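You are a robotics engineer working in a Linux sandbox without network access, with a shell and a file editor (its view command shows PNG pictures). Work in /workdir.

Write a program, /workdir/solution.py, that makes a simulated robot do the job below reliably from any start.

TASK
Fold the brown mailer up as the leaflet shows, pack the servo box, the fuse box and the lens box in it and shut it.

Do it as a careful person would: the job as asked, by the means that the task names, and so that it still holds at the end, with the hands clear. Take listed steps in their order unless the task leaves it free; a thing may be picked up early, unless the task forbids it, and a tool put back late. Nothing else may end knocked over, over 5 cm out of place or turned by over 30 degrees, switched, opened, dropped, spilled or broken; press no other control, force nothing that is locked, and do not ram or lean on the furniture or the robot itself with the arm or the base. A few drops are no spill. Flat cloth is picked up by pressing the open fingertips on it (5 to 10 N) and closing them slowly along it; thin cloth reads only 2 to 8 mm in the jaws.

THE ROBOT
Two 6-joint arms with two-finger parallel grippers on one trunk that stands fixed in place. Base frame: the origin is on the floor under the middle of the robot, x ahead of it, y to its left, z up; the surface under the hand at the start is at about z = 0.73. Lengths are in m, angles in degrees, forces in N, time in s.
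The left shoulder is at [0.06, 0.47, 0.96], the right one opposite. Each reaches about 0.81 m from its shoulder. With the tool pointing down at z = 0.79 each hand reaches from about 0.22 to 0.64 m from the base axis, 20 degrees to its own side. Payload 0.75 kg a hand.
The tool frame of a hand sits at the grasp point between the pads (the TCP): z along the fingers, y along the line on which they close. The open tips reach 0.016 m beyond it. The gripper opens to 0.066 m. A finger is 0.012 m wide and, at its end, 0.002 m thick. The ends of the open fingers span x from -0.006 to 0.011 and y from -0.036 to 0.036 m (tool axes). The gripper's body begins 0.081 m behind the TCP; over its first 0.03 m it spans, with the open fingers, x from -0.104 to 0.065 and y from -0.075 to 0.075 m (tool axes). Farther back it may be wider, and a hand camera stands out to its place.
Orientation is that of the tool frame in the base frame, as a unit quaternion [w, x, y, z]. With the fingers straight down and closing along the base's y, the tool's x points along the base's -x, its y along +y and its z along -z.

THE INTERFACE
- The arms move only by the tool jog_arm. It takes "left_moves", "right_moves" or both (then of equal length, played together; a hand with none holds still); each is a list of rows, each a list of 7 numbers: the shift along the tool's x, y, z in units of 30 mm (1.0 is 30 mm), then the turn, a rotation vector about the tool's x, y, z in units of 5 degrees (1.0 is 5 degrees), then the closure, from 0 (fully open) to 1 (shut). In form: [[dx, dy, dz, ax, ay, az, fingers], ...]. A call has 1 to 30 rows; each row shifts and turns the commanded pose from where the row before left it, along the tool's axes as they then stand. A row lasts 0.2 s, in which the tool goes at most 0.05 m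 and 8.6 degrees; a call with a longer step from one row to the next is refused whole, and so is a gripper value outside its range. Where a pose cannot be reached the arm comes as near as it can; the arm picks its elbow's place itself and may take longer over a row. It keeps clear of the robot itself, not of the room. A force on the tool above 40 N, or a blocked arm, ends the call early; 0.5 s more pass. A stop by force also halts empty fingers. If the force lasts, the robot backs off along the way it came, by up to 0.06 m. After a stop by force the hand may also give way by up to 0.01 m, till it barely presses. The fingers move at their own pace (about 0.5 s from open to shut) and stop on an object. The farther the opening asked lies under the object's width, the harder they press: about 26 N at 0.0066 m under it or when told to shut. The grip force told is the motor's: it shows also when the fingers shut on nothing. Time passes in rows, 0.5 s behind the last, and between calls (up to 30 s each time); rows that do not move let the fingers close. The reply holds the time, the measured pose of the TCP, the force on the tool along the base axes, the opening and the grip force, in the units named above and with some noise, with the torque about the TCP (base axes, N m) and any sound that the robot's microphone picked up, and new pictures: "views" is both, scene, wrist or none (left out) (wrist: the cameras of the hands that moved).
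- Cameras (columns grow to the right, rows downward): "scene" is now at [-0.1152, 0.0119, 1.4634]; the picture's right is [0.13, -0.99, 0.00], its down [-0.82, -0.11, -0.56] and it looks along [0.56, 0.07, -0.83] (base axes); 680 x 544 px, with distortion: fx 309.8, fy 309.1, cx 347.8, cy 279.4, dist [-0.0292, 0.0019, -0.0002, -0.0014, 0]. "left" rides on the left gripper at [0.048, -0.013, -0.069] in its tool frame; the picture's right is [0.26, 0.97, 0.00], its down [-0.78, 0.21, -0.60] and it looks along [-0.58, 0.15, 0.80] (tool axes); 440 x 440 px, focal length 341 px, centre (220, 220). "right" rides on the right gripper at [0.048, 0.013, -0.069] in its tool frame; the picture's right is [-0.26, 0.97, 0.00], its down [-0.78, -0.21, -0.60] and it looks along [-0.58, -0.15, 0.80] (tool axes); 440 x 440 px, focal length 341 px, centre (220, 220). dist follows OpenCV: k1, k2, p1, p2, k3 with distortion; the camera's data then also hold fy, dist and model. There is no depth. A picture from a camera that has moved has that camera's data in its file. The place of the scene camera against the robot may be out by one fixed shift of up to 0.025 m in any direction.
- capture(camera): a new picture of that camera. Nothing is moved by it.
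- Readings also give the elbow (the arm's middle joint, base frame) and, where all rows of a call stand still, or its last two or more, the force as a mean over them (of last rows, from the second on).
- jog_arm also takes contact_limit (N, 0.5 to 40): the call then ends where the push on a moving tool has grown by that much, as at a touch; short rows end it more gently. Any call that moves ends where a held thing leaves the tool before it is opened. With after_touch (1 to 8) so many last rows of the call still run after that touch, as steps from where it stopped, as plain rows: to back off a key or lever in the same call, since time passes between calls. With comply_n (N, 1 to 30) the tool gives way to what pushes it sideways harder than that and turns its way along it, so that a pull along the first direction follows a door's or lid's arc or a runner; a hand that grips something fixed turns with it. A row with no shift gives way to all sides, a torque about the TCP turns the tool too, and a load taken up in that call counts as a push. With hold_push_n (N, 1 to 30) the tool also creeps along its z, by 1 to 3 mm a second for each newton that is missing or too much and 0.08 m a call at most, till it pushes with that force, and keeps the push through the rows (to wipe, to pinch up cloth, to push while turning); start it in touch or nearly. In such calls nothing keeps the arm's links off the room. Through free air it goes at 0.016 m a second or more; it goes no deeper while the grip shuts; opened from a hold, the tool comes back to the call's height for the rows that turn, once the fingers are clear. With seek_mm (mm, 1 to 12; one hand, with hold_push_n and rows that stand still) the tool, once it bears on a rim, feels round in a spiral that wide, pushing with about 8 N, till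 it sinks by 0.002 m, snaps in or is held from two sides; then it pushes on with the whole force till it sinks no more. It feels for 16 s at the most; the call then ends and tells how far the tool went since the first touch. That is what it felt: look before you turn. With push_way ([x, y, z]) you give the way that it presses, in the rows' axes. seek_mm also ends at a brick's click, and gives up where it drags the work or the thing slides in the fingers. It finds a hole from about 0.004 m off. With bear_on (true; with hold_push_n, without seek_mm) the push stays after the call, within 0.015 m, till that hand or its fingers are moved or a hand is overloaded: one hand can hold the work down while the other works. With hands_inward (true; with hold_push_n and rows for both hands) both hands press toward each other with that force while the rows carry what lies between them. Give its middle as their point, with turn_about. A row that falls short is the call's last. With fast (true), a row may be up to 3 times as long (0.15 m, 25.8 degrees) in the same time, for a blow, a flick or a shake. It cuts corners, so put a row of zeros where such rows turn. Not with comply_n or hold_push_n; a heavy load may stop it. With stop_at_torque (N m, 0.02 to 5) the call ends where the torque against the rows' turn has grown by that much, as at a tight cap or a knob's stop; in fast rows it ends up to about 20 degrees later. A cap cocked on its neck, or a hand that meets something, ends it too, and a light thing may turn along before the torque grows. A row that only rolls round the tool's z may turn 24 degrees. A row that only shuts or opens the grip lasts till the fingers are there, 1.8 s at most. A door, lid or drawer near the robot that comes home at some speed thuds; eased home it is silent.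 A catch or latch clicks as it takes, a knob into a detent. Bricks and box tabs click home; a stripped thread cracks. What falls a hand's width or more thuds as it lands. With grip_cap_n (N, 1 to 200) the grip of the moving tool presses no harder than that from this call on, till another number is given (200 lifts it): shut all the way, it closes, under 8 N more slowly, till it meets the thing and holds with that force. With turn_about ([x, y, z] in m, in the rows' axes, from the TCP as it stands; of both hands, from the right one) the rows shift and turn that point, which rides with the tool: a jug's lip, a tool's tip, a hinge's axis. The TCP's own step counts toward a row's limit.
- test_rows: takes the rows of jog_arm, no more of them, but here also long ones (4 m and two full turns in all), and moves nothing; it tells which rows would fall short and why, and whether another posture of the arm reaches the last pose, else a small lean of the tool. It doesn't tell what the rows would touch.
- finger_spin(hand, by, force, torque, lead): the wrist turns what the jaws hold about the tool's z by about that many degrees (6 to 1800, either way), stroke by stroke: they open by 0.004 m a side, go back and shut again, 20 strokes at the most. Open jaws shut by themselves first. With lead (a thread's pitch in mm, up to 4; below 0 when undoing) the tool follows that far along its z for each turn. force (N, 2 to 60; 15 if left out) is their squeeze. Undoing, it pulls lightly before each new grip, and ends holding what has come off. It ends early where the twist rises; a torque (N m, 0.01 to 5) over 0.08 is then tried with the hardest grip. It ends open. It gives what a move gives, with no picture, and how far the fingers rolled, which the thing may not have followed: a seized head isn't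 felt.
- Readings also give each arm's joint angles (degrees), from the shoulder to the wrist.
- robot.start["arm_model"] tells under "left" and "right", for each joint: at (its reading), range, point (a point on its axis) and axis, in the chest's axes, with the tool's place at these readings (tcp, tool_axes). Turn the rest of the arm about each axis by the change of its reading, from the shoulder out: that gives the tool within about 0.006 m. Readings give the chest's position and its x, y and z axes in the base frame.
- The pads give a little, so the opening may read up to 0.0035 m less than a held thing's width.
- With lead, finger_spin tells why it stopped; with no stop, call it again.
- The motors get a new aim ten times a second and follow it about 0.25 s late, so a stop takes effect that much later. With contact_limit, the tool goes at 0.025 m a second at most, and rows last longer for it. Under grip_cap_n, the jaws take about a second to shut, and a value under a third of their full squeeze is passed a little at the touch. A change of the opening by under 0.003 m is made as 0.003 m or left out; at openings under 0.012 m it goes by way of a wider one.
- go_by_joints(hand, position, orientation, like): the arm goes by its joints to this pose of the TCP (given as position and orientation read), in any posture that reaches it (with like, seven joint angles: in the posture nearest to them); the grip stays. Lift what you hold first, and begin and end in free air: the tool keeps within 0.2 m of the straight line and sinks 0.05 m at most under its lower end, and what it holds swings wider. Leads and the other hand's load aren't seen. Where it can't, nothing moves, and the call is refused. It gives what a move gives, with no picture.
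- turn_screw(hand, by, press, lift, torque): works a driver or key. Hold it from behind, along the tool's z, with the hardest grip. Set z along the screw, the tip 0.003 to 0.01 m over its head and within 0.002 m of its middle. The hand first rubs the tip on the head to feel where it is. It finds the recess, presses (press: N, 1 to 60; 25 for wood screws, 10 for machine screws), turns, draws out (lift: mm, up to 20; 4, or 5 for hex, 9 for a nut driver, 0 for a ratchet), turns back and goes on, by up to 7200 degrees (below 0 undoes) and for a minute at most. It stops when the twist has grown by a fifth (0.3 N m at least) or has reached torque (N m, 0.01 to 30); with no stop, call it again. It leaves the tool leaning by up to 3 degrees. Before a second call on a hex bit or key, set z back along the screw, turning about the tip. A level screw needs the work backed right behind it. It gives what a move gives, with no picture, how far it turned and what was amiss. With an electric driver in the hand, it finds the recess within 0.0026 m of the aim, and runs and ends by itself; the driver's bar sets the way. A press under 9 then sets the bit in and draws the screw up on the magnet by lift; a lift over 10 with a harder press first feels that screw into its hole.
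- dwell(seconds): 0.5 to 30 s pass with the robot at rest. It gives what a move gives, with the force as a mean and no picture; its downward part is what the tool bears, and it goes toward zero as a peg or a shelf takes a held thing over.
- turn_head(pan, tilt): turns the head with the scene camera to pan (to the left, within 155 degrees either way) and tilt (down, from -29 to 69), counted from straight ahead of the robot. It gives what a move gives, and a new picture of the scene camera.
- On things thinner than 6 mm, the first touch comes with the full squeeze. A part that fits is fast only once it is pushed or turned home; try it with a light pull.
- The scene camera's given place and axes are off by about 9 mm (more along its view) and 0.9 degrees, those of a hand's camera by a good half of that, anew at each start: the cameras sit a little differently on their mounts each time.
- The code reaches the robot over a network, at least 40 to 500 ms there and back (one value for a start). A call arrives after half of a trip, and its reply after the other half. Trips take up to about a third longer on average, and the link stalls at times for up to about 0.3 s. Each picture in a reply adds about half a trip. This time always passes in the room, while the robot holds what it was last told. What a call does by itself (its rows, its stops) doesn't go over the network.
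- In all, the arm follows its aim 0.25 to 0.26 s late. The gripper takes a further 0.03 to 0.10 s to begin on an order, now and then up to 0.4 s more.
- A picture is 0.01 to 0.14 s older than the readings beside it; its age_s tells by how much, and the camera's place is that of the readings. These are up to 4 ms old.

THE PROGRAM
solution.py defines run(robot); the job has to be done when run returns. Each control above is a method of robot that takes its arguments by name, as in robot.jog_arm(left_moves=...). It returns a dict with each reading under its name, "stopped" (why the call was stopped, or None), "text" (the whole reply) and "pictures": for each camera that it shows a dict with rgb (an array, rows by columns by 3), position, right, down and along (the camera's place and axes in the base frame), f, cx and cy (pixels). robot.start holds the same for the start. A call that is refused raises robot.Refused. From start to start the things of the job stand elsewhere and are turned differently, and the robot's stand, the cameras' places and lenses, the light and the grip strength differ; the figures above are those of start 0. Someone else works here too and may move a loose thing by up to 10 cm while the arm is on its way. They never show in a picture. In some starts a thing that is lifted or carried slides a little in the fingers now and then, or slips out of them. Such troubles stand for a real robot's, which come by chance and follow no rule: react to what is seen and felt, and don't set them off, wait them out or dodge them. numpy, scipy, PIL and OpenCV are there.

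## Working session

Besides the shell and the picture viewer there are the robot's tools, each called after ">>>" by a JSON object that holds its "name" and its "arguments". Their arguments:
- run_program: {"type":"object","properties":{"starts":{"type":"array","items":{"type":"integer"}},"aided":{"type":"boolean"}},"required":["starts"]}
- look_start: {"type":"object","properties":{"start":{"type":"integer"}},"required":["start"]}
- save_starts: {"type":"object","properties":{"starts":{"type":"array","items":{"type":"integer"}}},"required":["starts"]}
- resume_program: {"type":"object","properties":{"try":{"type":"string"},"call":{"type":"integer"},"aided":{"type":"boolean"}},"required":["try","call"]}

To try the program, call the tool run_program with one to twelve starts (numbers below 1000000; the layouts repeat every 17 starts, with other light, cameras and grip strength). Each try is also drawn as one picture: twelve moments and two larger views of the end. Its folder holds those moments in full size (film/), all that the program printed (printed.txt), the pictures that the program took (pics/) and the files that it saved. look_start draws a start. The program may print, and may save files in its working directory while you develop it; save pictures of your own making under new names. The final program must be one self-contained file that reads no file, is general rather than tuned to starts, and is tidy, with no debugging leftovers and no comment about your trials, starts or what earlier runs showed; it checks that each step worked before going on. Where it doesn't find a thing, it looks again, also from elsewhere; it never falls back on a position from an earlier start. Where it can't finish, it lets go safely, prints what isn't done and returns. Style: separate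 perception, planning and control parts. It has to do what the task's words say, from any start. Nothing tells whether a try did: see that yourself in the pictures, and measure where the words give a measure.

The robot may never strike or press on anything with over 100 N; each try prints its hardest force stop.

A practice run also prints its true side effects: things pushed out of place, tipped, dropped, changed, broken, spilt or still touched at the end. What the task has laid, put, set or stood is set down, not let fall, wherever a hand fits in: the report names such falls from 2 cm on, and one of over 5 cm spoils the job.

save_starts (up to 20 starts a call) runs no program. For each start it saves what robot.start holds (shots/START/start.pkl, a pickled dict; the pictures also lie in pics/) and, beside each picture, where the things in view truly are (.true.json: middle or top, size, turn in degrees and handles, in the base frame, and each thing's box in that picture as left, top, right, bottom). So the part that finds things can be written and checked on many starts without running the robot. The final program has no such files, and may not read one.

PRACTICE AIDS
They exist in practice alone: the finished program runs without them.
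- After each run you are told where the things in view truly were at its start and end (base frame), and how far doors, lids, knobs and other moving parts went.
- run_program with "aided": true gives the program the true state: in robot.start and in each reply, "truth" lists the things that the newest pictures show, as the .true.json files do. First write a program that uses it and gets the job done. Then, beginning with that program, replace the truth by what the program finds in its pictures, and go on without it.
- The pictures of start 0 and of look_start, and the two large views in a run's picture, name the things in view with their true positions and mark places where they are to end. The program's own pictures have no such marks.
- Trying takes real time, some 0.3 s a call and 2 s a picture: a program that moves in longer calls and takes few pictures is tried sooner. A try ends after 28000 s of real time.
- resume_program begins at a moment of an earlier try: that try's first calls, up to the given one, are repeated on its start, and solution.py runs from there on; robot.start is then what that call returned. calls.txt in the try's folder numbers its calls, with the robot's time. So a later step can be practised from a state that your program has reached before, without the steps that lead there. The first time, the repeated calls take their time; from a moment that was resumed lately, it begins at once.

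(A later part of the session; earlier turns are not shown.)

```bash
cd /workdir; wc -l src/*.py; cat src/n_job.py
```

```text
   171 src/a_geom.py
   119 src/b_model.py
   490 src/c_belief.py
    86 src/d_table.py
   236 src/f_plan.py
   251 src/g_poses.py
   192 src/h_layout.py
   207 src/k_control.py
   387 src/m_skills.py
   534 src/n_job.py
  2673 total


# ----------------------------------------------------------------------------
# The job, step by step
# ----------------------------------------------------------------------------

class Job(Boxes):

    @property
    def lead(self):
        return lead_hand(self.bay)

    @property
    def helper(self):
        return OTHER[self.lead]

    def steps(self):
        return [("find the mailer and calibrate the arms", self.get_bearings),
                ("lay the blank out within reach", self.lay_out),
                ("lift the edges of the side walls", self.lift_side_edges),
                ("raise the back wall", self.raise_back),
                ("raise the front wall", self.raise_front),
                ("turn the ears in", self.turn_ears),
                ("fold and lock one side wall", self.fold_first_side),
                ("fold and lock the other side wall", self.fold_second_side),
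                ("pack the boxes", self.pack_boxes),
                ("bend the tuck and the wings", self.bend_flaps),
                ("shut the lid", self.shut_lid)]

    def reach_fold(self, hinge, least, act, tries=3):
        self.ensure(f"fold the {hinge} part", lambda: self.belief.knows(hinge) and self.belief.fold(hinge) >= least, act, tries)

    def get_bearings(self):
        for hand in SIDE:
            self.rig.jump(hand, home(hand))
        for head in (None, (0, 56), (12, 62), (-12, 50)):
            if head:
                self.rig.call("turn_head", pan=head[0], tilt=head[1])
            view = self.view("scene")
            fit = search_mailer(self.belief, view)
            self.bay = survey_bay(fit.belief, view) if trusted(fit) and fit.score > 40 else None
            if self.bay:
                break
        else:
            raise Failure("the mailer and its bay are not to be seen")
        self.belief.adopt(fit.belief)
        self.ensure("calibrate the arms", lambda: all(self.belief.spread(ZEROS[hand])[3:].max() < 0.012 for hand in SIDE),
                    lambda: self.calibrate(CALIBRATION_VIEWS))
        self.bay = survey_bay(self.belief, self.view("scene")) or self.bay

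    def calibrate(self, views):
        """Learns the arms' and cameras' errors by looking at the flat blank in many attitudes."""
        for hand in SIDE:
            for *angles, (u, v), distance in views:
                pose = vantage_near(self.obstacles(hand), self.belief.point(u, SIDE[hand] * v, 0), distance, *angles)
                if pose is not None:
                    with contextlib.suppress(NoWay):
                        self.travel(hand, pose, hold=2)
                        self.look(hand, slip=0)
                        self.belief.adopt(fit_fingers(self.belief, self.last_views[hand]))
            self.go_home(hand)

    def lay_out(self):
        flat, upright = work_places(self.bay)

        def make_room():
            self.make_room(swept_room(self.belief, flat) + work_room(self.bay, flat, FLAT_WORK_ROOM),
                           work_room(self.bay, upright, UPRIGHT_WORK_ROOM))

        def tow():
            make_room()
            self.tow(flat)

        self.ensure("tow the blank", lambda: lies_at(self.belief, flat, 8 * MM, 3), tow, tries=5)
        self.calibrate(WORKING_VIEWS)
        self.belief.end_calibration()
        make_room()

    def nip(self, hand, nip):
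        """Spans a low panel with the jaws and rolls the hand over the inner finger, which creases the panel up."""
        rig = self.rig

        def pose(roll, opening=FULL_OPENING):
            return nip_pose(self.belief, nip, roll, opening)

        def pinching(rolls):
            return [pose(roll, rig.opening(hand))._replace(grip=1.0) for roll in rolls]

        self.approach(hand, lambda: shifted(pose(NIP_LEVEL), 8 * MM * Z), back=0.04)
        with self.folding({nip.panel: (self.belief.fold(nip.panel) + 13, 9)}):
            rig.land(hand, pose(NIP_LEVEL))
            rig.press(hand, nip.push, nip.finger)
            level = np.degrees(np.arcsin(unit(rig.tip(hand, -nip.finger) - rig.tip(hand, nip.finger))[2])) - 0.7
            rig.go(hand, pose(NIP_LEVEL, FULL_OPENING - (nip.gap + 3) * MM), hold=1)
            rig.go(hand, *pinching([level]), hold=5, grip_cap_n=nip.squeeze)
            span = rig.opening(hand)
            rig.go(hand, *pinching(np.linspace(level, nip.roll, 7)[1:]), step_angle=8.3, hold=2, grip_cap_n=nip.squeeze)
            if rig.opening(hand) > 0.85 * span:
                rig.exert(hand, -Z * nip.push * 0.7, nip.finger)
                rig.go(hand, *pinching(nip.roll - vec(7, 15, 22)), grip_cap_n=6)
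                off = shifted(pose(nip.roll - 22), 3 * MM * Z)
            else:
                off = shifted(rig.goal(hand), 8 * MM * Z)._replace(grip=grip_for(rig.opening(hand) / MM + 10))
            rig.exert(hand, 0)
            rig.go(hand, off, shifted(pose(8), 0.018 * Z), step_angle=5, **FREE_GRIP)
        self.measure(hand, [nip.panel], least=1)

    def lift_edge(self, hand, part, least):
        def act():
            self.go_home(OTHER[hand])
            self.nip(hand, nip_for(hand, part))

        self.reach_fold(nip_for(hand, part).panel, least, act, tries=5)

    def lift_side_edges(self):
        for hand in (self.helper, self.lead):
            self.lift_edge(hand, "inner", 17)

    def raise_back(self):
        hand, wing = self.lead, self.lead + " wing"

        def by_the_wing():
            self.lift_edge(hand, "wing", 13)
            self.anchor(self.helper)
            with self.folding({"back": (48, 15), "lid": (1, 3), "tuck": (0, 2), wing: (15, 8)}):
                self.swing_back_up(hand)
            self.measure(hand, ["back", "lid", wing])

        def by_the_tuck():
            self.anchor(self.helper)
            with self.folding({"back": (80, 6), "lid": (1, 3), "tuck": (0, 3)}):
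                self.bend(hand, "back", 146, lambda angle: back_push_pose(self.belief, hand, angle), "tuck", 1.25, 20)
            self.measure(hand, ["back", "lid", "tuck"])

        self.reach_fold("back", 30, by_the_wing)
        self.reach_fold("back", 76, by_the_tuck)

    def swing_back_up(self, hand):
        """Slides a finger under a wing, grips it, and swings the lid and the back wall up by it."""
        rig = self.rig

        def hold(back, grip=1.0):
            return wing_hold_pose(self.belief, hand, back, grip)

        self.approach(hand, lambda: scoop_pose(self.belief, hand, 145))
        rig.go(hand, scoop_pose(self.belief, hand, 112), hold(0, 0.0), step=0.006)
        rig.go(hand, *(hold(0, grip) for grip in np.linspace(0.1, 0.9, 9)))
        rig.go(hand, hold(0), hold=3, grip_cap_n=14)
        for angles in (np.linspace(8, 102, 12), np.linspace(92, 60, 4)):
            rig.go(hand, *map(hold, angles), step=0.012)
        rig.grip(hand, 0.6, **FREE_GRIP)
        rig.back_out(hand, 0.05)

    def put_in_place(self):
        """Brings the mailer to the place where its walls are folded, or at least near it."""
        place = work_places(self.bay)[1]
        try:
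            self.ensure("tow the mailer", lambda: lies_at(self.belief, place, 12 * MM, 4), lambda: self.tow(place))
        except Failure:
            if not lies_at(self.belief, place, 30 * MM, 10):
                raise

    def keep_in_place(self, hand):
        self.put_in_place()
        self.anchor(hand)

    def raise_front(self):
        hand, nip = self.lead, nip_for(self.lead, "front")

        def lift():
            self.keep_in_place(self.helper)
            self.nip(hand, nip_for(hand, "flat front") if self.belief.fold("front") < 7 else nip)

        def curl():
            self.keep_in_place(self.helper)
            with self.folding({"front": (80, 8)}):
                self.curl_front(hand, nip)
            self.retire(hand)
            self.measure(hand, ["front"])

        room = work_room(self.bay, work_places(self.bay)[1], UPRIGHT_WORK_ROOM)
        self.go_home(hand)
        self.make_room(room, room)
        self.reach_fold("front", 22, lift, tries=6)
        self.reach_fold("front", 62, curl)

    def curl_front(self, hand, nip):
        """Turns the nipped front wall right over with the outer finger, so that it stays up."""
        rig, inward, finger = self.rig, self.belief.axes @ X, TIP - 0.02 * nip.finger * Y

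        def pose(angle):
            return curl_pose(self.belief, nip, start, angle)

        start = self.belief.fold("front")
        self.approach(hand, lambda: shifted(pose(start), -6 * MM * inward))
        rig.exert(hand, 3 * inward, at=finger)
        rig.go(hand, pose(start), hold=1)
        angles = [start] + [angle for angle in (43, 64, 90, 111, 139) if angle > start + 4]
        for first, last in zip(angles, angles[1:]):
            force = 4 * inward if last <= 90 else 5 * inner_normal(self.belief, "front", {"front": last})
            rig.exert(hand, force, at=finger)
            rig.go(hand, *map(pose, np.linspace(first, last, 4)[1:]), step=0.005)
        rig.wait(10)
        rig.exert(hand, 0)
        rig.go(hand, *map(pose, (125, 110, 95, 80)), shifted(pose(76), -6 * MM * inward), step=0.008)

    def turn_ear(self, hand, wall, least=80):
        ear = f"{hand} {wall} ear"

        def act():
            if not self.rig.pressing(OTHER[hand]):
                self.go_home(hand)
                self.keep_in_place(OTHER[hand])
            with self.folding({ear: (88, 8), wall: (66, 5)}):
                self.bend(hand, ear, 150, lambda angle: ear_push_pose(self.belief, hand, wall, angle), ear, 2.0, 10)
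            self.measure(hand, [ear, wall])

        self.reach_fold(ear, least, act)

    def turn_ears(self):
        for hand, wall in itertools.product((self.lead, self.helper), ("back", "front")):
            self.turn_ear(hand, wall)

    def lies_low(self, hand):
        return self.belief.fold(hand + " outer") < 28

    def fold_first_side(self):
        def lift():
            for hand, wall in itertools.product((self.lead, self.helper), ("back", "front")):
                self.turn_ear(hand, wall, 70)
            self.put_in_place()
            self.bear_on(self.helper, lambda: floor_hold_pose(self.belief, self.helper), 14)
            self.lift_wall(self.lead)

        self.lock_side(self.lead, lift, self.stand_walls)

    def fold_second_side(self):
        def lift():
            self.clamp(self.lead)
            for wall in ("back", "front"):
                self.turn_ear(self.helper, wall, 70)
            self.clamp(self.lead)
            self.lift_wall(self.helper)

        self.lock_side(self.helper, lift, self.clamp)

    def lock_side(self, hand, lift, steady):
        """Folds a side wall, while the other hand steadies the mailer, till both its tabs are heard to click home."""
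        clicks = self.rig.clicks

        def locked():
            return self.rig.clicks >= clicks + 2

        def act():
            if self.lies_low(hand):
                lift()
            with self.folding({"front": (UPRIGHT, 2), "back": (UPRIGHT, 2)}):
                steady(OTHER[hand])
                self.fold_wall(hand)
                if not locked():
                    raise Failure("the wall's tabs have not caught")

        self.ensure(f"lock the {hand} wall", locked, act, tries=5)
        self.belief.settle(locked_folds(hand))
        self.let_go()

    def stand_walls(self, hand):
        """Holds front and back wall upright, and the mailer down, by bearing on the two ears of a side."""
        rig, walls = self.rig, ("front", "back")
        ears = {ear: (self.belief.fold(ear) - 3, 4) for ear in side_ears(hand)}

        def standing():
            return vec(*map(self.belief.fold, walls))

        def pose(angles):
            return shifted(ear_span_pose(landed, hand, angles, start), offset)

        self.approach(hand, lambda: shifted(ear_span_pose(self.belief, hand, standing(), standing()), 8 * MM * Z), back=0.01)
        landed, start, offset = self.belief.copy(), standing(), -rig.lag(hand) * (1, 1, 0)
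        rig.go(hand, pose(start), step=0.004)
        rig.press(hand, 14)
        asked, change = start, UPRIGHT + vec(3, -1) - start
        for tolerance in (2.5, 2.5, 3, 4):
            with self.folding({**ears, "front": (UPRIGHT, 5), "back": (UPRIGHT, 5)}):
                rig.go(hand, *map(pose, np.linspace(asked, asked + change, 2 + int(np.abs(change).max() / 2))), hold=3)
            self.measure(OTHER[hand], walls, least=1)
            asked, change = asked + change, UPRIGHT - standing()
            if np.abs(change).max() < tolerance:
                return
            if np.abs(change).max() > 15:
                break
        raise Failure("the front and back walls do not stand upright")

    def fold_wall(self, hand):
        """Rolls a half-raised side wall over the ears and presses its tabs home; else it springs back."""
        def start(gap=0):
            pose, normal = wall_pose(self.belief, hand, rolling_keys(self.belief, hand)[0])
            return shifted(pose, -gap * normal)

        self.approach(hand, lambda: start(8 * MM), back=0.04)
        sprung_back = dict(zip(wall_hinges(hand), ((48, 10), (35, 25), (35, 15))))
        with self.folding({**sprung_back, **{ear: (90, 4) for ear in side_ears(hand)}}):
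            self.rig.land(hand, start())
            self.push_wall(hand, rolling_keys(self.belief, hand), hold=1)
            self.pinch_wall(hand)
            self.lock_wall(hand)

    def push_wall(self, hand, keys, hold=0):
        """Takes the finger that bears on a side wall through some rows of key values."""
        def pose(at):
            return wall_pose(self.belief, hand, between_keys(keys, at))

        for at in np.arange(0.5, len(keys) - 0.9, 0.5):
            self.rig.exert(hand, between_keys(keys, at)[-1] * pose(at)[1], at=TIP + 0.018 * SIDE[hand] * Y)
            self.rig.go(hand, *(pose(at - less / 8)[0] for less in (3, 2, 1, 0)), step=0.008, hold=hold)

    def lift_wall(self, hand):
        def start():
            return wall_pose(self.belief, hand, lifting_keys(self.belief, hand)[0])[0]

        self.approach(hand, lambda: shifted(start(), 0.02 * SIDE[hand] * self.belief.axes @ Y))
        keys = lifting_keys(self.belief, hand)
        with self.folding(dict(zip(wall_hinges(hand), ((50, 8), (keys[0, 1] + 2, 4), (keys[0, 2] + 5, 6))))):
            self.rig.go(hand, start(), step=0.008)
            self.push_wall(hand, keys)
        self.retire(hand, 0.04)
        self.measure(hand, wall_hinges(hand), least=1)
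        if self.lies_low(hand):
            raise Failure("the wall has not come up")

    def pinch_wall(self, hand):
        """Pinches a rolled wall together, which brings its tabs over their slots."""
        def pinch(opening):
            return wall_pinch_pose(self.belief, hand, opening)

        self.rig.exert(hand, 2 * Z)
        self.rig.go(hand, pinch(28), step=0.003)
        self.rig.go(hand, pinch(20)._replace(grip=1.0), hold=2)
        self.rig.go(hand, pinch(9.4)._replace(grip=1.0), step=0.003, hold=3)
        if not 5 * MM < self.rig.opening(hand) < 15 * MM:
            raise Failure("the wall has not rolled over")
        self.rig.press(hand, 10)

    def lock_wall(self, hand):
        """Presses a pinched wall down, first by its faces and then from the top."""
        rig = self.rig
        for force in (18, 28, 8):
            rig.exert(hand, -force * Z)
            rig.go(hand, rig.goal(hand), hold=3)
        rig.exert(hand, 0)
        rig.grip(hand, grip_for(30))
        rig.back_out(hand, 0.07, step=0.015)
        rig.go(hand, over_wall_pose(self.belief, hand, 0, 88.5, 76, 4), hold=2)
        rig.land(hand, over_wall_pose(self.belief, hand, 0, 88.5, 64, 4))
        rig.press(hand, 22)
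        rig.wait(1)
        rig.press(hand, 0)
        rig.shift(hand, 0.015 * Z)

    def clamp(self, hand):
        """Holds the mailer by a locked side wall."""
        if not self.rig.grips(hand):
            self.approach(hand, lambda: over_wall_pose(self.belief, hand, 10, 89.7, 75, 26), back=0.01)
            self.rig.land(hand, over_wall_pose(self.belief, hand, 10, 89.7, 35, 26), step=0.015)
            self.rig.grip(hand, 1.0, hold=4)
            self.rig.press(hand, 8)

    def pack(self, name):
        def act():
            plan = best_transfer(self.grasps(name), slot(self.belief, name), self.both_obstacles(without=name), True)
            if plan:
                self.transfer(name, *plan, inside=True)
            else:
                self.park([name], Zones(swept_room(self.belief, self.belief.x[POSE])))

        self.ensure(f"pack the {name} box", lambda: is_packed(self.belief, self.box(name)), act, tries=6)

    def pack_boxes(self):
        self.look(slip=2 * MM)
        for name in SLOTS:
            self.pack(name)

    def hold_inside(self, hand):
        """Holds the mailer down by the packed box on the hand's side."""
        def pose():
            return inside_hold_pose(self.belief, hand, self.boxes["fuse" if hand == "left" else "servo"])

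        if not self.rig.pressing(hand):
            self.go_home(OTHER[hand])
            self.travel(hand, shifted(pose(), 8 * MM * Z - 0.085 * pose().axes[:, 2]))
            self.rig.go(hand, shifted(pose(), 8 * MM * Z))
            self.rig.land(hand, pose())
            self.rig.press(hand, 15)

    def leave_inside(self, hand):
        if self.rig.pressing(hand):
            self.rig.exert(hand, 0)
            self.rig.shift(hand, 5 * MM * Z)
            self.rig.back_out(hand, 0.085)

    def bend_flaps(self):
        def bend(hand, hinge, rest, move):
            def act():
                self.leave_inside(hand)
                self.hold_inside(OTHER[hand])
                with self.folding({hinge: (rest, 15), "lid": (self.belief.fold("lid"), 3)}):
                    move(hand)
                self.measure(hand, [hinge, "lid"])

            self.reach_fold(hinge, 0.82 * rest, act)

        bend(self.helper, "tuck", 60, self.bend_tuck)
        for hand in (self.helper, self.lead):
            bend(hand, hand + " wing", 103, self.bend_wing)
        self.go_home(self.lead)
        self.leave_inside(self.helper)

    def bend_tuck(self, hand):
        rig = self.rig

        def pose(angle, grip=1.0):
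            return tuck_hold_pose(self.belief, hand, angle, grip)

        self.approach(hand, lambda: pose(self.belief.fold("tuck"), 0.6))
        rig.grip(hand, 1.0, hold=4, grip_cap_n=14)
        rig.go(hand, *map(pose, np.linspace(self.belief.fold("tuck"), 105, 13)), step_angle=5)
        rig.wait(6)
        rig.go(hand, *map(pose, np.linspace(105, 68, 5)), step_angle=5)
        rig.grip(hand, 0.7, **FREE_GRIP)
        rig.back_out(hand, 0.07)

    def bend_wing(self, hand):
        """Folds a wing right over and pinches it to the lid, so that it springs back no farther than square."""
        rig, wing = self.rig, hand + " wing"

        def pose(angle):
            return wing_pose(self.belief, hand, angle)

        def normal(angle):
            return inner_normal(self.belief, wing, {wing: angle})

        self.approach(hand, lambda: shifted(pose(self.belief.fold(wing)), -0.01 * normal(self.belief.fold(wing))), 0.04)
        angles = [self.belief.fold(wing)] + [a for a in (30, 60, 90, 115, 140) if a > self.belief.fold(wing) + 5]
        for first, last in zip(angles, angles[1:]):
            force = 3 * normal(last - 10) * ((0.3, 1, 0) if last > 120 else 1)
            rig.exert(hand, force, at=TIP + 0.025 * SIDE[hand] * Y)
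            rig.go(hand, *map(pose, np.linspace(first, last, 5)[1:]), step=0.006)
        rig.exert(hand, 0)
        rig.go(hand, pose(160), pose(175)._replace(grip=1.0), hold=4, grip_cap_n=9)
        rig.wait(10)
        rig.go(hand, *map(pose, (160, 140, 120, 100, 80)), step=0.008, **FREE_GRIP)
        rig.back_out(hand, 0.04)

    def hold_wall(self, hand):
        self.bear_on(hand, lambda: wall_hold_pose(self.belief, hand), 18, -SIDE[hand])

    def shut_lid(self):
        hand = self.nearest_hand()

        def crease():
            self.hold_wall(OTHER[hand])
            with self.folding({"lid": (49, 10), "tuck": (60, 8)}):
                self.crease_lid(hand)
            self.measure(hand, ["lid", "tuck"])

        def shut():
            self.reach_fold("lid", 35, crease)
            self.hold_wall(OTHER[hand])
            with self.folding({"lid": (88, 12), "tuck": (90, 4), "left wing": (103, 4), "right wing": (103, 4)}):
                self.tuck_in(hand)
            self.go_home(OTHER[hand])
            self.measure(hand, ["lid"])

        self.reach_fold("lid", 86, shut)

    def crease_lid(self, hand):
        """Draws the lid forward by the root of its tuck and holds it there till its crease has set."""
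        rig = self.rig

        def pose(lid, tuck):
            return crease_pose(self.belief, hand, lid, tuck)

        def short_of_tuck():
            return shifted(pose(self.belief.fold("lid"), self.belief.fold("tuck")), -8 * MM * inner_normal(self.belief, "tuck", {}))

        self.approach(hand, short_of_tuck, back=0.02)
        rig.go(hand, pose(self.belief.fold("lid"), self.belief.fold("tuck")), step=0.004)
        angles = [self.belief.fold("lid")] + [a for a in (12, 25, 40, 55, 68, 78) if a > self.belief.fold("lid") + 3]
        for first, last in zip(angles, angles[1:]):
            along, _, across = self.belief.frames({"lid": last})["lid"][0].T
            rig.exert(hand, 2.7 * across - 4 * along)
            rig.go(hand, pose((first + last) / 2, 72), pose(last, 72), step=0.008)
        rig.wait(10)
        rig.exert(hand, 0)
        rig.go(hand, pose(65, 65), pose(52, 60), pose(40, 55), step=0.008)
        self.retire(hand, 0.02)

    def tuck_in(self, hand):
        """Squeezes the tuck under the lid, steers it in behind the front wall, and presses the lid down."""
        rig, s = self.rig, SIDE[hand]

        def angles(at):
            keys = [(self.belief.fold("lid"), self.belief.fold("tuck")), (53, 78), (54, 96), (55, 113), (62, 114), (70, 107)]
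            return between_keys(keys, at)

        def pose(at):
            return straddle_pose(self.belief, hand, *angles(at))

        self.approach(hand, lambda: shifted(pose(0), 8 * MM * Z), back=0.02)
        for at in np.arange(0.5, 5.1, 0.5):
            folds = dict(zip(("lid", "tuck"), angles(at)))
            rig.exert(hand, min(3, 1 + at) * inner_normal(self.belief, "tuck", folds)
                      + np.interp(at, (0, 3, 5), (0, 1, 2.5)) * inner_normal(self.belief, "lid", folds))
            rig.go(hand, pose(at - 0.25), pose(at), step=0.005, step_angle=3)
        rig.exert(hand, -3 * Z, at=TIP + 0.025 * s * Y)
        rig.go(hand, lid_press_pose(self.belief, hand, 71, 46, -24), lid_press_pose(self.belief, hand, 72), step_angle=3)
        rig.go(hand, *(lid_press_pose(self.belief, hand, lid) for lid in (78, 84, 91)), step=0.005)
        rig.press(hand, 6, s)
        rig.wait(10)
        self.retire(hand)


def run(robot):
    job = Job(robot)
    steps = job.steps()
    try:
        while steps:
            steps[0][1]()
            steps.pop(0)
        print("The mailer is folded, packed and shut.")
    except Failure as failure:
        print(f"Stopped: {failure}. Not done: {'; '.join(name for name, _ in steps)}.")
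    with contextlib.suppress(Failure):
        job.let_go()
```

```bash
cd /workdir; cat src/m_skills.py
```

```text
FREE_GRIP = {"grip_cap_n": 200}
TOWING_PUSH = 11


class Skills:
    """Looking, travelling and holding: what all steps of the job are made of."""

    def __init__(self, robot):
        self.rig = Rig(robot)
        self.belief = self.rig.belief
        self.bay, self.boxes, self.last_views = None, {}, {}
        self.failed_grasps = {name: [] for name in BOX_SIZE}
        self.former = {}  # the angles that folds had before the latest work on them

    def view(self, camera):
        self.last_views[camera] = self.rig.view(camera)
        return self.last_views[camera]

    def look(self, *hands, slip=0.7 * MM, earlier=()):
        """Updates the belief from the scene camera and some hands' cameras; the mailer may have moved by `slip`."""
        self.belief.unsettle(slip, 0.7)
        outcome = updated(self.belief, [*map(self.view, ("scene", *hands)), *earlier], self.former)
        self.belief.adopt(outcome.belief)
        return outcome

    def visit_vantage(self, hand, hinges, prior, earlier):
        """Takes a hand's camera, if it can, to where it sees some hinges best, from another side than `earlier`."""
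        joints = {h: read_joints(self.rig.reply, h) for h in SIDE}
        view = self.last_views[hand].imagined(joints, {h: self.rig.opening(h) for h in SIDE})
        doubtful = self.belief.copy()
        doubtful.cov = prior.cov
        for pose in best_vantages(doubtful, self.obstacles(hand), view, hinges, earlier)[:6]:
            with contextlib.suppress(NoWay):
                self.travel(hand, pose, hold=2)
                return True
        return False

    def measure(self, hand, hinges, least=2):
        """Looks at some hinges till their angles are known; where there is room, from at least so many sides."""
        prior, views = self.belief.copy(), []
        while len(views) < 4 and self.visit_vantage(hand, hinges, prior, views):
            self.belief.adopt(prior)
            missed = self.look(hand, slip=3 * MM, earlier=views).missed
            views.append(self.last_views[hand])
            if all(self.belief.knows(name) and len(views) >= least + (name in missed) for name in hinges):
                break
        if not all(map(self.belief.knows, hinges)):
            raise Failure(f"the {hinges[0]} part is not to be seen")
        self.former = {}

    def obstacles(self, hand, belief=None, without=None, load=(), other_at_home=False):
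        other = OTHER[hand]
        pose = home(other) if other_at_home else self.rig.pose(other)
        clouds = [box_cloud(box) for box in self.boxes.values() if box.name != without]
        clouds.append(arm_cloud(other, upright_joints(other, pose.position, pose.axes), pose.grip))
        return Obstacles(hand, (belief or self.belief).frames(), self.bay, np.vstack(clouds), load)

    def both_obstacles(self, **options):
        """The obstacles for each hand while the other is at home."""
        return {hand: self.obstacles(hand, other_at_home=True, **options) for hand in SIDE}

    def travel(self, hand, goal, **options):
        if self.rig.pressing(hand):
            self.retire(hand)
        route = plan_route(self.obstacles(hand), self.rig.goal(hand), goal, waypoints(self.belief, hand))
        self.rig.go(hand, *route, **options)

    def approach(self, hand, plan, back=0.06):
        """Travels to just before the pose that plan() gives, looks again from there, and moves in."""
        for _ in range(3):
            pose = off_table(plan())
            self.travel(hand, above(pose, back), hold=2, **FREE_GRIP)
            self.look(hand)
            if np.linalg.norm(off_table(plan()).position - pose.position) < 0.012:
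                pose = off_table(plan())
                self.rig.go(hand, above(pose, back), pose)
                return
        raise Failure("the mailer does not stay in its place")

    def retire(self, hand, back=0.06):
        """Lifts a hand off what it bears on or holds."""
        self.rig.exert(hand, 0)
        if self.rig.grips(hand):
            self.rig.grip(hand, grip_for(self.rig.opening(hand) / MM + 20), **FREE_GRIP)
        pose = self.rig.goal(hand)
        self.rig.go(hand, shifted(pose, 8 * MM * Z), above(pose, back))

    def go_home(self, hand):
        if np.linalg.norm(self.rig.goal(hand).position - home(hand).position) > 0.03:
            self.travel(hand, home(hand), **FREE_GRIP)

    def let_go(self):
        """Frees both hands from wherever a step has left them, and takes them home."""
        for hand in (self.rig.last_moved, OTHER[self.rig.last_moved]):
            self.rig.exert(hand, 0)
            with contextlib.suppress(Failure):
                if self.rig.tip(hand)[2] < TABLE + 0.2:
                    self.rig.grip(hand, grip_for(self.rig.opening(hand) / MM + 10), **FREE_GRIP)
                    self.rig.shift(hand, 0.012 * Z, hold=1)
                    self.rig.back_out(hand, 0.06, step=0.012)
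            with contextlib.suppress(Failure):
                self.travel(hand, home(hand), **FREE_GRIP)
            self.rig.jump(hand, home(hand))

    def recover(self):
        """Lets go after a mishap, and sees where the mailer is and how the folds stand that were being worked on."""
        self.let_go()
        before = self.belief.copy()
        doubtful = [name for name in HINGES if before.leeway(name) > 5]
        self.look(slip=0.01)
        for name in doubtful:
            self.belief.expect(name, before.fold(name), before.leeway(name))
        for hand in SIDE:
            hinges = [name for name in doubtful if self.nearest_hand(name) == hand]
            if hinges:
                with contextlib.suppress(Failure):
                    self.measure(hand, hinges)
                self.go_home(hand)

    def nearest_hand(self, panel="floor"):
        return hand_for(self.belief.middle(panel)[1])

    def ensure(self, aim, done, act, tries=3):
        """Acts till an aim is seen to be reached; after a mishap the hands let go and all is looked at anew."""
        for _ in range(tries):
            if done():
                return
            try:
                act()
            except Failure as failure:
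                print(f"While trying to {aim}: {failure}.")
                self.recover()
        if not done():
            raise Failure(f"could not {aim}")

    @contextlib.contextmanager
    def folding(self, outcomes):
        """Work on hinges: afterwards they are expected at the given (angle, spread), or after a mishap anywhere."""
        before = {name: self.belief.fold(name) for name in outcomes}
        self.former = {name: angle for name, angle in before.items() if abs(outcomes[name][0] - angle) > 12}
        try:
            yield
        except Failure:
            for name, (angle, spread) in outcomes.items():
                self.belief.expect(name, (angle + before[name]) / 2, max(spread, abs(angle - before[name]) / 3))
            raise
        for name, (angle, spread) in outcomes.items():
            self.belief.expect(name, angle, spread)

    def bear_on(self, hand, plan, force, finger=0, back=0.06):
        """Sets fingertips on the place that plan() gives and keeps pressing there."""
        if not self.rig.pressing(hand):
            self.approach(hand, lambda: shifted(plan(), 8 * MM * Z), back)
            self.rig.land(hand, plan())
            self.rig.press(hand, force, finger)

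    def anchor(self, hand):
        """Holds the blank down with both fingers, rocking the hand till they bear alike."""
        rig = self.rig
        if not rig.pressing(hand):
            self.bear_on(hand, lambda: anchor_pose(self.belief, hand), 20)
            self.belief.doubt(hand + " inner", 4)
            for _ in range(4):
                pose = rig.goal(hand)
                axis = unit(np.cross(pose.axes[:, 1], Z))
                torque = rig.torque(hand) @ axis
                if abs(torque) < 0.22:
                    break
                rig.go(hand, swung(pose, pose.position + pose.axes @ TIP, axis, np.clip(0.8 * torque, -0.6, 0.6)), hold=2)

    def tow(self, place):
        """Slides the mailer toward a place under a fingertip of each hand."""
        rig = self.rig
        holds, place = tow_plan(self.belief, self.both_obstacles, place)
        for hand in SIDE:
            self.go_home(hand)
        for hand, hold in holds.items():
            self.bear_on(hand, lambda: towing_pose(self.belief, hand, hold), TOWING_PUSH)
        start, offsets = self.belief.x[POSE].copy(), {hand: np.zeros(3) for hand in SIDE}
        held = {hand: rig.goal(hand)._replace(position=rig.pose(hand).position) for hand in SIDE}
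        self.belief.x[POSE] = place
        self.belief.loosen(POSE, (5 * MM, 5 * MM, 0.04))
        for leg in np.split(np.linspace(start, place, 11)[1:], (4, 7, 9)):
            paths = {hand: [towed(held[hand], start, step) for step in leg] for hand in SIDE}
            for hand, path in paths.items():
                rig.exert(hand, TOWING_PUSH * (0.33 * unit(path[-1].position - rig.pose(hand).position) - Z))
            rig.move({hand: [shifted(pose, offsets[hand]) for pose in paths[hand]] for hand in SIDE}, step=0.008)
            for hand, path in paths.items():
                offsets[hand] += 0.8 * (path[-1].position - rig.pose(hand).position) * (1, 1, 0)
        for hand in SIDE:
            rig.exert(hand, -TOWING_PUSH * Z)
        rig.move({hand: [shifted(rig.goal(hand), rig.lag(hand))] for hand in SIDE})
        for hand in SIDE:
            self.retire(hand)
        self.look(*SIDE)

    def bend(self, hand, hinge, top, pose, panel, force, seconds):
        """Pushes a hinge over to an angle, holds it there till the crease has set, and eases off."""
        rig = self.rig

        def normal(angle):
            return inner_normal(self.belief, panel, {hinge: angle})

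        def short_of(angle):
            return shifted(pose(angle), -0.012 * normal(angle))

        self.approach(hand, lambda: short_of(self.belief.fold(hinge)))
        angles = np.linspace(self.belief.fold(hinge), top, 2 + int((top - self.belief.fold(hinge)) / 6))
        try:
            for part in np.array_split(angles, 2):
                rig.exert(hand, force * normal(part[-1]))
                rig.go(hand, *map(pose, part), step=0.012, step_angle=3)
            rig.wait(seconds)
        finally:
            reached = min(angles, key=lambda angle: np.linalg.norm(pose(angle).position - rig.goal(hand).position))
            end = max(angles[0], 0.55 * reached - 15)
            rig.exert(hand, 0)
            rig.go(hand, *map(pose, np.linspace(reached, end, 6)), short_of(end), step=0.015)
        self.retire(hand)


class Boxes(Skills):
    """Finding and moving the small boxes."""

    def standing_height(self, place):
        frames, point = self.belief.frames(), vec(*place[:2], TABLE + CARD)[None]
        return CARD if min(panel_gap(frames, name, point) for name in PANELS) < 2 * MM else 0.0

    def sight_box(self, hand, name, near):
        """Updates a box's place from a hand's camera; tells whether the box is near that place."""
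        box = fit_box(self.belief, self.view(hand), name, near, self.standing_height(near))
        if box and box.place[1] < self.bay.left + 0.08:
            self.boxes[name] = box
            return True
        return False

    def inspect(self, name, near):
        """Looks closely at a place where a box may be."""
        target = vec(*near[:2], TABLE + BOX_HEIGHT)
        hands = sorted(SIDE, key=lambda hand: np.linalg.norm(target - SHOULDER[hand]))
        for hand, spin in itertools.product(hands[:1 + (abs(near[1]) < 0.1)], (0, 150)):
            pose = vantage_near(self.obstacles(hand), target, 0.2, 0, -20 * (spin > 0) + 20 * (spin == 0), spin, 0.025)
            if pose is not None:
                with contextlib.suppress(NoWay):
                    self.travel(hand, pose, hold=2)
                    if self.sight_box(hand, name, target):
                        return True
        return False

    def search_views(self):
        """Views of the bay: the scene camera's with the arms out of its way, then the hands' from above."""
        for hand in SIDE:
            self.go_home(hand)
        yield self.view("scene")
        middle = (self.bay.left + self.bay.right) / 2
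        for hand, x, y in itertools.product(SIDE, (0.27, 0.46), (0.22, 0.05)):
            pose = vantage_near(self.obstacles(hand), vec(x, middle + SIDE[hand] * y, TABLE), 0.32, 0, 10, 90)
            if pose is not None:
                self.go_home(OTHER[hand])
                self.travel(hand, pose, hold=2)
                yield self.view(hand)

    def find_box(self, name):
        last, tried = self.boxes.pop(name, None), []
        centre = last.place[:2] if last else vec(0.38, (self.bay.left + self.bay.right) / 2)
        for view in self.search_views():
            spots = spot_boxes(self.belief, view, name, self.bay)
            for spot in sorted(spots, key=lambda spot: np.linalg.norm(spot - centre) + (spot[1] > self.bay.left)):
                taken = [box.place[:2] for box in self.boxes.values()]
                if all(np.linalg.norm(spot - other) > 0.015 for other in tried + taken):
                    if self.inspect(name, spot):
                        return
                    tried.append(spot)
        raise Failure(f"the {name} box is not to be seen")

    def box(self, name):
        if name not in self.boxes:
            self.find_box(name)
        return self.boxes[name]

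    def check_boxes(self, names):
        """Finds those of some boxes again that the scene camera does not show where they were."""
        view = self.view("scene")
        for name in names:
            box = self.boxes.get(name)
            spots = spot_boxes(self.belief, view, name, self.bay)
            if box is None or not (any(np.linalg.norm(spot - box.place[:2]) < 0.015 for spot in spots)
                                   or self.inspect(name, box.place)):
                self.find_box(name)

    def grasps(self, name):
        """The grasps for a box; for one at the bay's border they may reach over it."""
        box = self.box(name)
        grasps = rated_grasps(box, self.both_obstacles(without=name))
        if not grasps:
            self.bay.clearings.append(box.place)
            grasps = rated_grasps(box, self.both_obstacles(without=name))
        return {grasp: room / (1 + self.failed_grasps[name].count(grasp)) for grasp, room in grasps.items()}

    def holds(self, hand, width):
        return width - 4.5 * MM < self.rig.opening(hand) < width + 2 * MM

    def pick(self, name, grasp):
        """Grips a box, if it is still where the grasp was planned; tells whether it does."""
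        rig, hand, planned = self.rig, grasp.hand, self.boxes[name]
        self.go_home(OTHER[hand])
        self.travel(hand, hover_pose(planned, grasp), hold=2, **FREE_GRIP)
        if not self.sight_box(hand, name, planned.place):
            self.find_box(name)
            return False
        turned = wrap(self.boxes[name].yaw - planned.yaw, 180)
        box = self.boxes[name] = self.boxes[name]._replace(yaw=planned.yaw + turned)
        if abs(turned) > 8 or np.linalg.norm(box.place - planned.place) > 8 * MM:
            return False
        pose = grasp_pose(box, grasp)
        rig.go(hand, shifted(pose, 0.025 * Z), hold=1)
        rig.land(hand, pose, step=0.006, hold=1)
        if rig.lag(hand)[2] < 4 * MM:
            rig.grip(hand, 1.0, hold=4, grip_cap_n=15)
            if self.holds(hand, grasp_width(box, grasp)):
                return True
            rig.grip(hand, pose.grip, **FREE_GRIP)
        rig.go(hand, shifted(pose, 0.025 * Z), hover_pose(box, grasp))
        return False

    def transfer(self, name, grasp, target, inside=False):
        """Carries a box, low over the table, to a target and sees where it has come to stand."""
        self.failed_grasps[name].append(tuple(grasp))
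        if not self.pick(name, grasp):
            return
        rig, hand, box = self.rig, grasp.hand, self.boxes[name]
        offset = (rig.pose(hand).position - grasp_pose(box, grasp).position) @ rig.goal(hand).axes * (1, 0, 1)
        held, over, down = (shifted(pose, pose.axes @ offset)._replace(grip=1.0)
                            for pose in (grasp_pose(box, grasp), way_in(target, grasp, inside), grasp_pose(target, grasp)))
        obstacles = self.obstacles(hand, without=name, load=(box_cloud(box) - held.position) @ held.axes)
        stops = [shifted(held, 0.025 * Z), over]
        beside = shifted(down, self.belief.point(-20, SIDE[hand] * 160, 28) - target.place)
        if inside and obstacles.room_at(beside) > CLEARANCE:
            stops.insert(1, beside)
        try:
            route = [pose for a, b in zip(stops, stops[1:])
                     for pose in plan_route(obstacles, a, b, waypoints(self.belief, hand))]
            rig.arms[hand].carrying = True
            rig.go(hand, stops[0], step=0.012)
            rig.go(hand, *route, hold=2)
            if not self.holds(hand, grasp_width(box, grasp)):
                raise Failure(f"the {name} box has slipped out")
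            rig.go(hand, shifted(down, -0.028 * down.axes[:, 2]), step=0.015, hold=1)
            rig.land(hand, shifted(down, 6 * MM * Z), step=0.008, hold=1)
            rig.land(hand, down, step=0.003, hold=1)
            if rig.lag(hand)[2] > 5 * MM:
                raise Failure(f"the {name} box does not go down into its place")
        except Failure:
            del self.boxes[name]
            if rig.arms[hand].carrying and self.holds(hand, grasp_width(box, grasp)):
                rig.go(hand, *plan_route(obstacles, rig.goal(hand), stops[0], waypoints(self.belief, hand)), hold=1)
                rig.land(hand, held, hold=1)
            raise
        finally:
            rig.arms[hand].carrying = False
        self.boxes[name], self.failed_grasps[name] = target, []
        rig.grip(hand, grasp_pose(target, grasp, 5).grip, **FREE_GRIP)
        rig.go(hand, way_in(target, grasp, inside), *([] if inside else [hover_pose(target, grasp)]), step=0.02, hold=2)
        if not (self.sight_box(hand, name, target.place) or self.inspect(name, target.place)):
            self.find_box(name)

    def park(self, names, zones, later=None):
        """Moves one of some boxes out of some zones, if it may be to where it is no hindrance later and easy to pack."""
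        packing = supposed(self.belief, work_places(self.bay)[1], OPEN_BOX) if later else self.belief
        for name in names:
            plan = parking_plan(self.box(name), self.grasps(name), self.bay, self.both_obstacles(without=name), zones, later,
                                slot(packing, name), self.both_obstacles(belief=packing, without=name))
            if plan:
                return self.transfer(name, *plan)
        raise NoWay(f"no free place for the {' or '.join(names)} box")

    def make_room(self, needed, later):
        """Clears the outlines `needed` of boxes, and as far as there is room also those needed `later`."""
        def standing_in(zones):
            return [name for name in BOX_SIZE if zones.gap(self.box(name)) < 2 * MM]

        needed, later = Zones(needed), Zones(later)
        self.check_boxes(BOX_SIZE)
        self.ensure("move the boxes out of the way", lambda: not standing_in(needed),
                    lambda: self.park(standing_in(needed), needed, later), tries=8)
```

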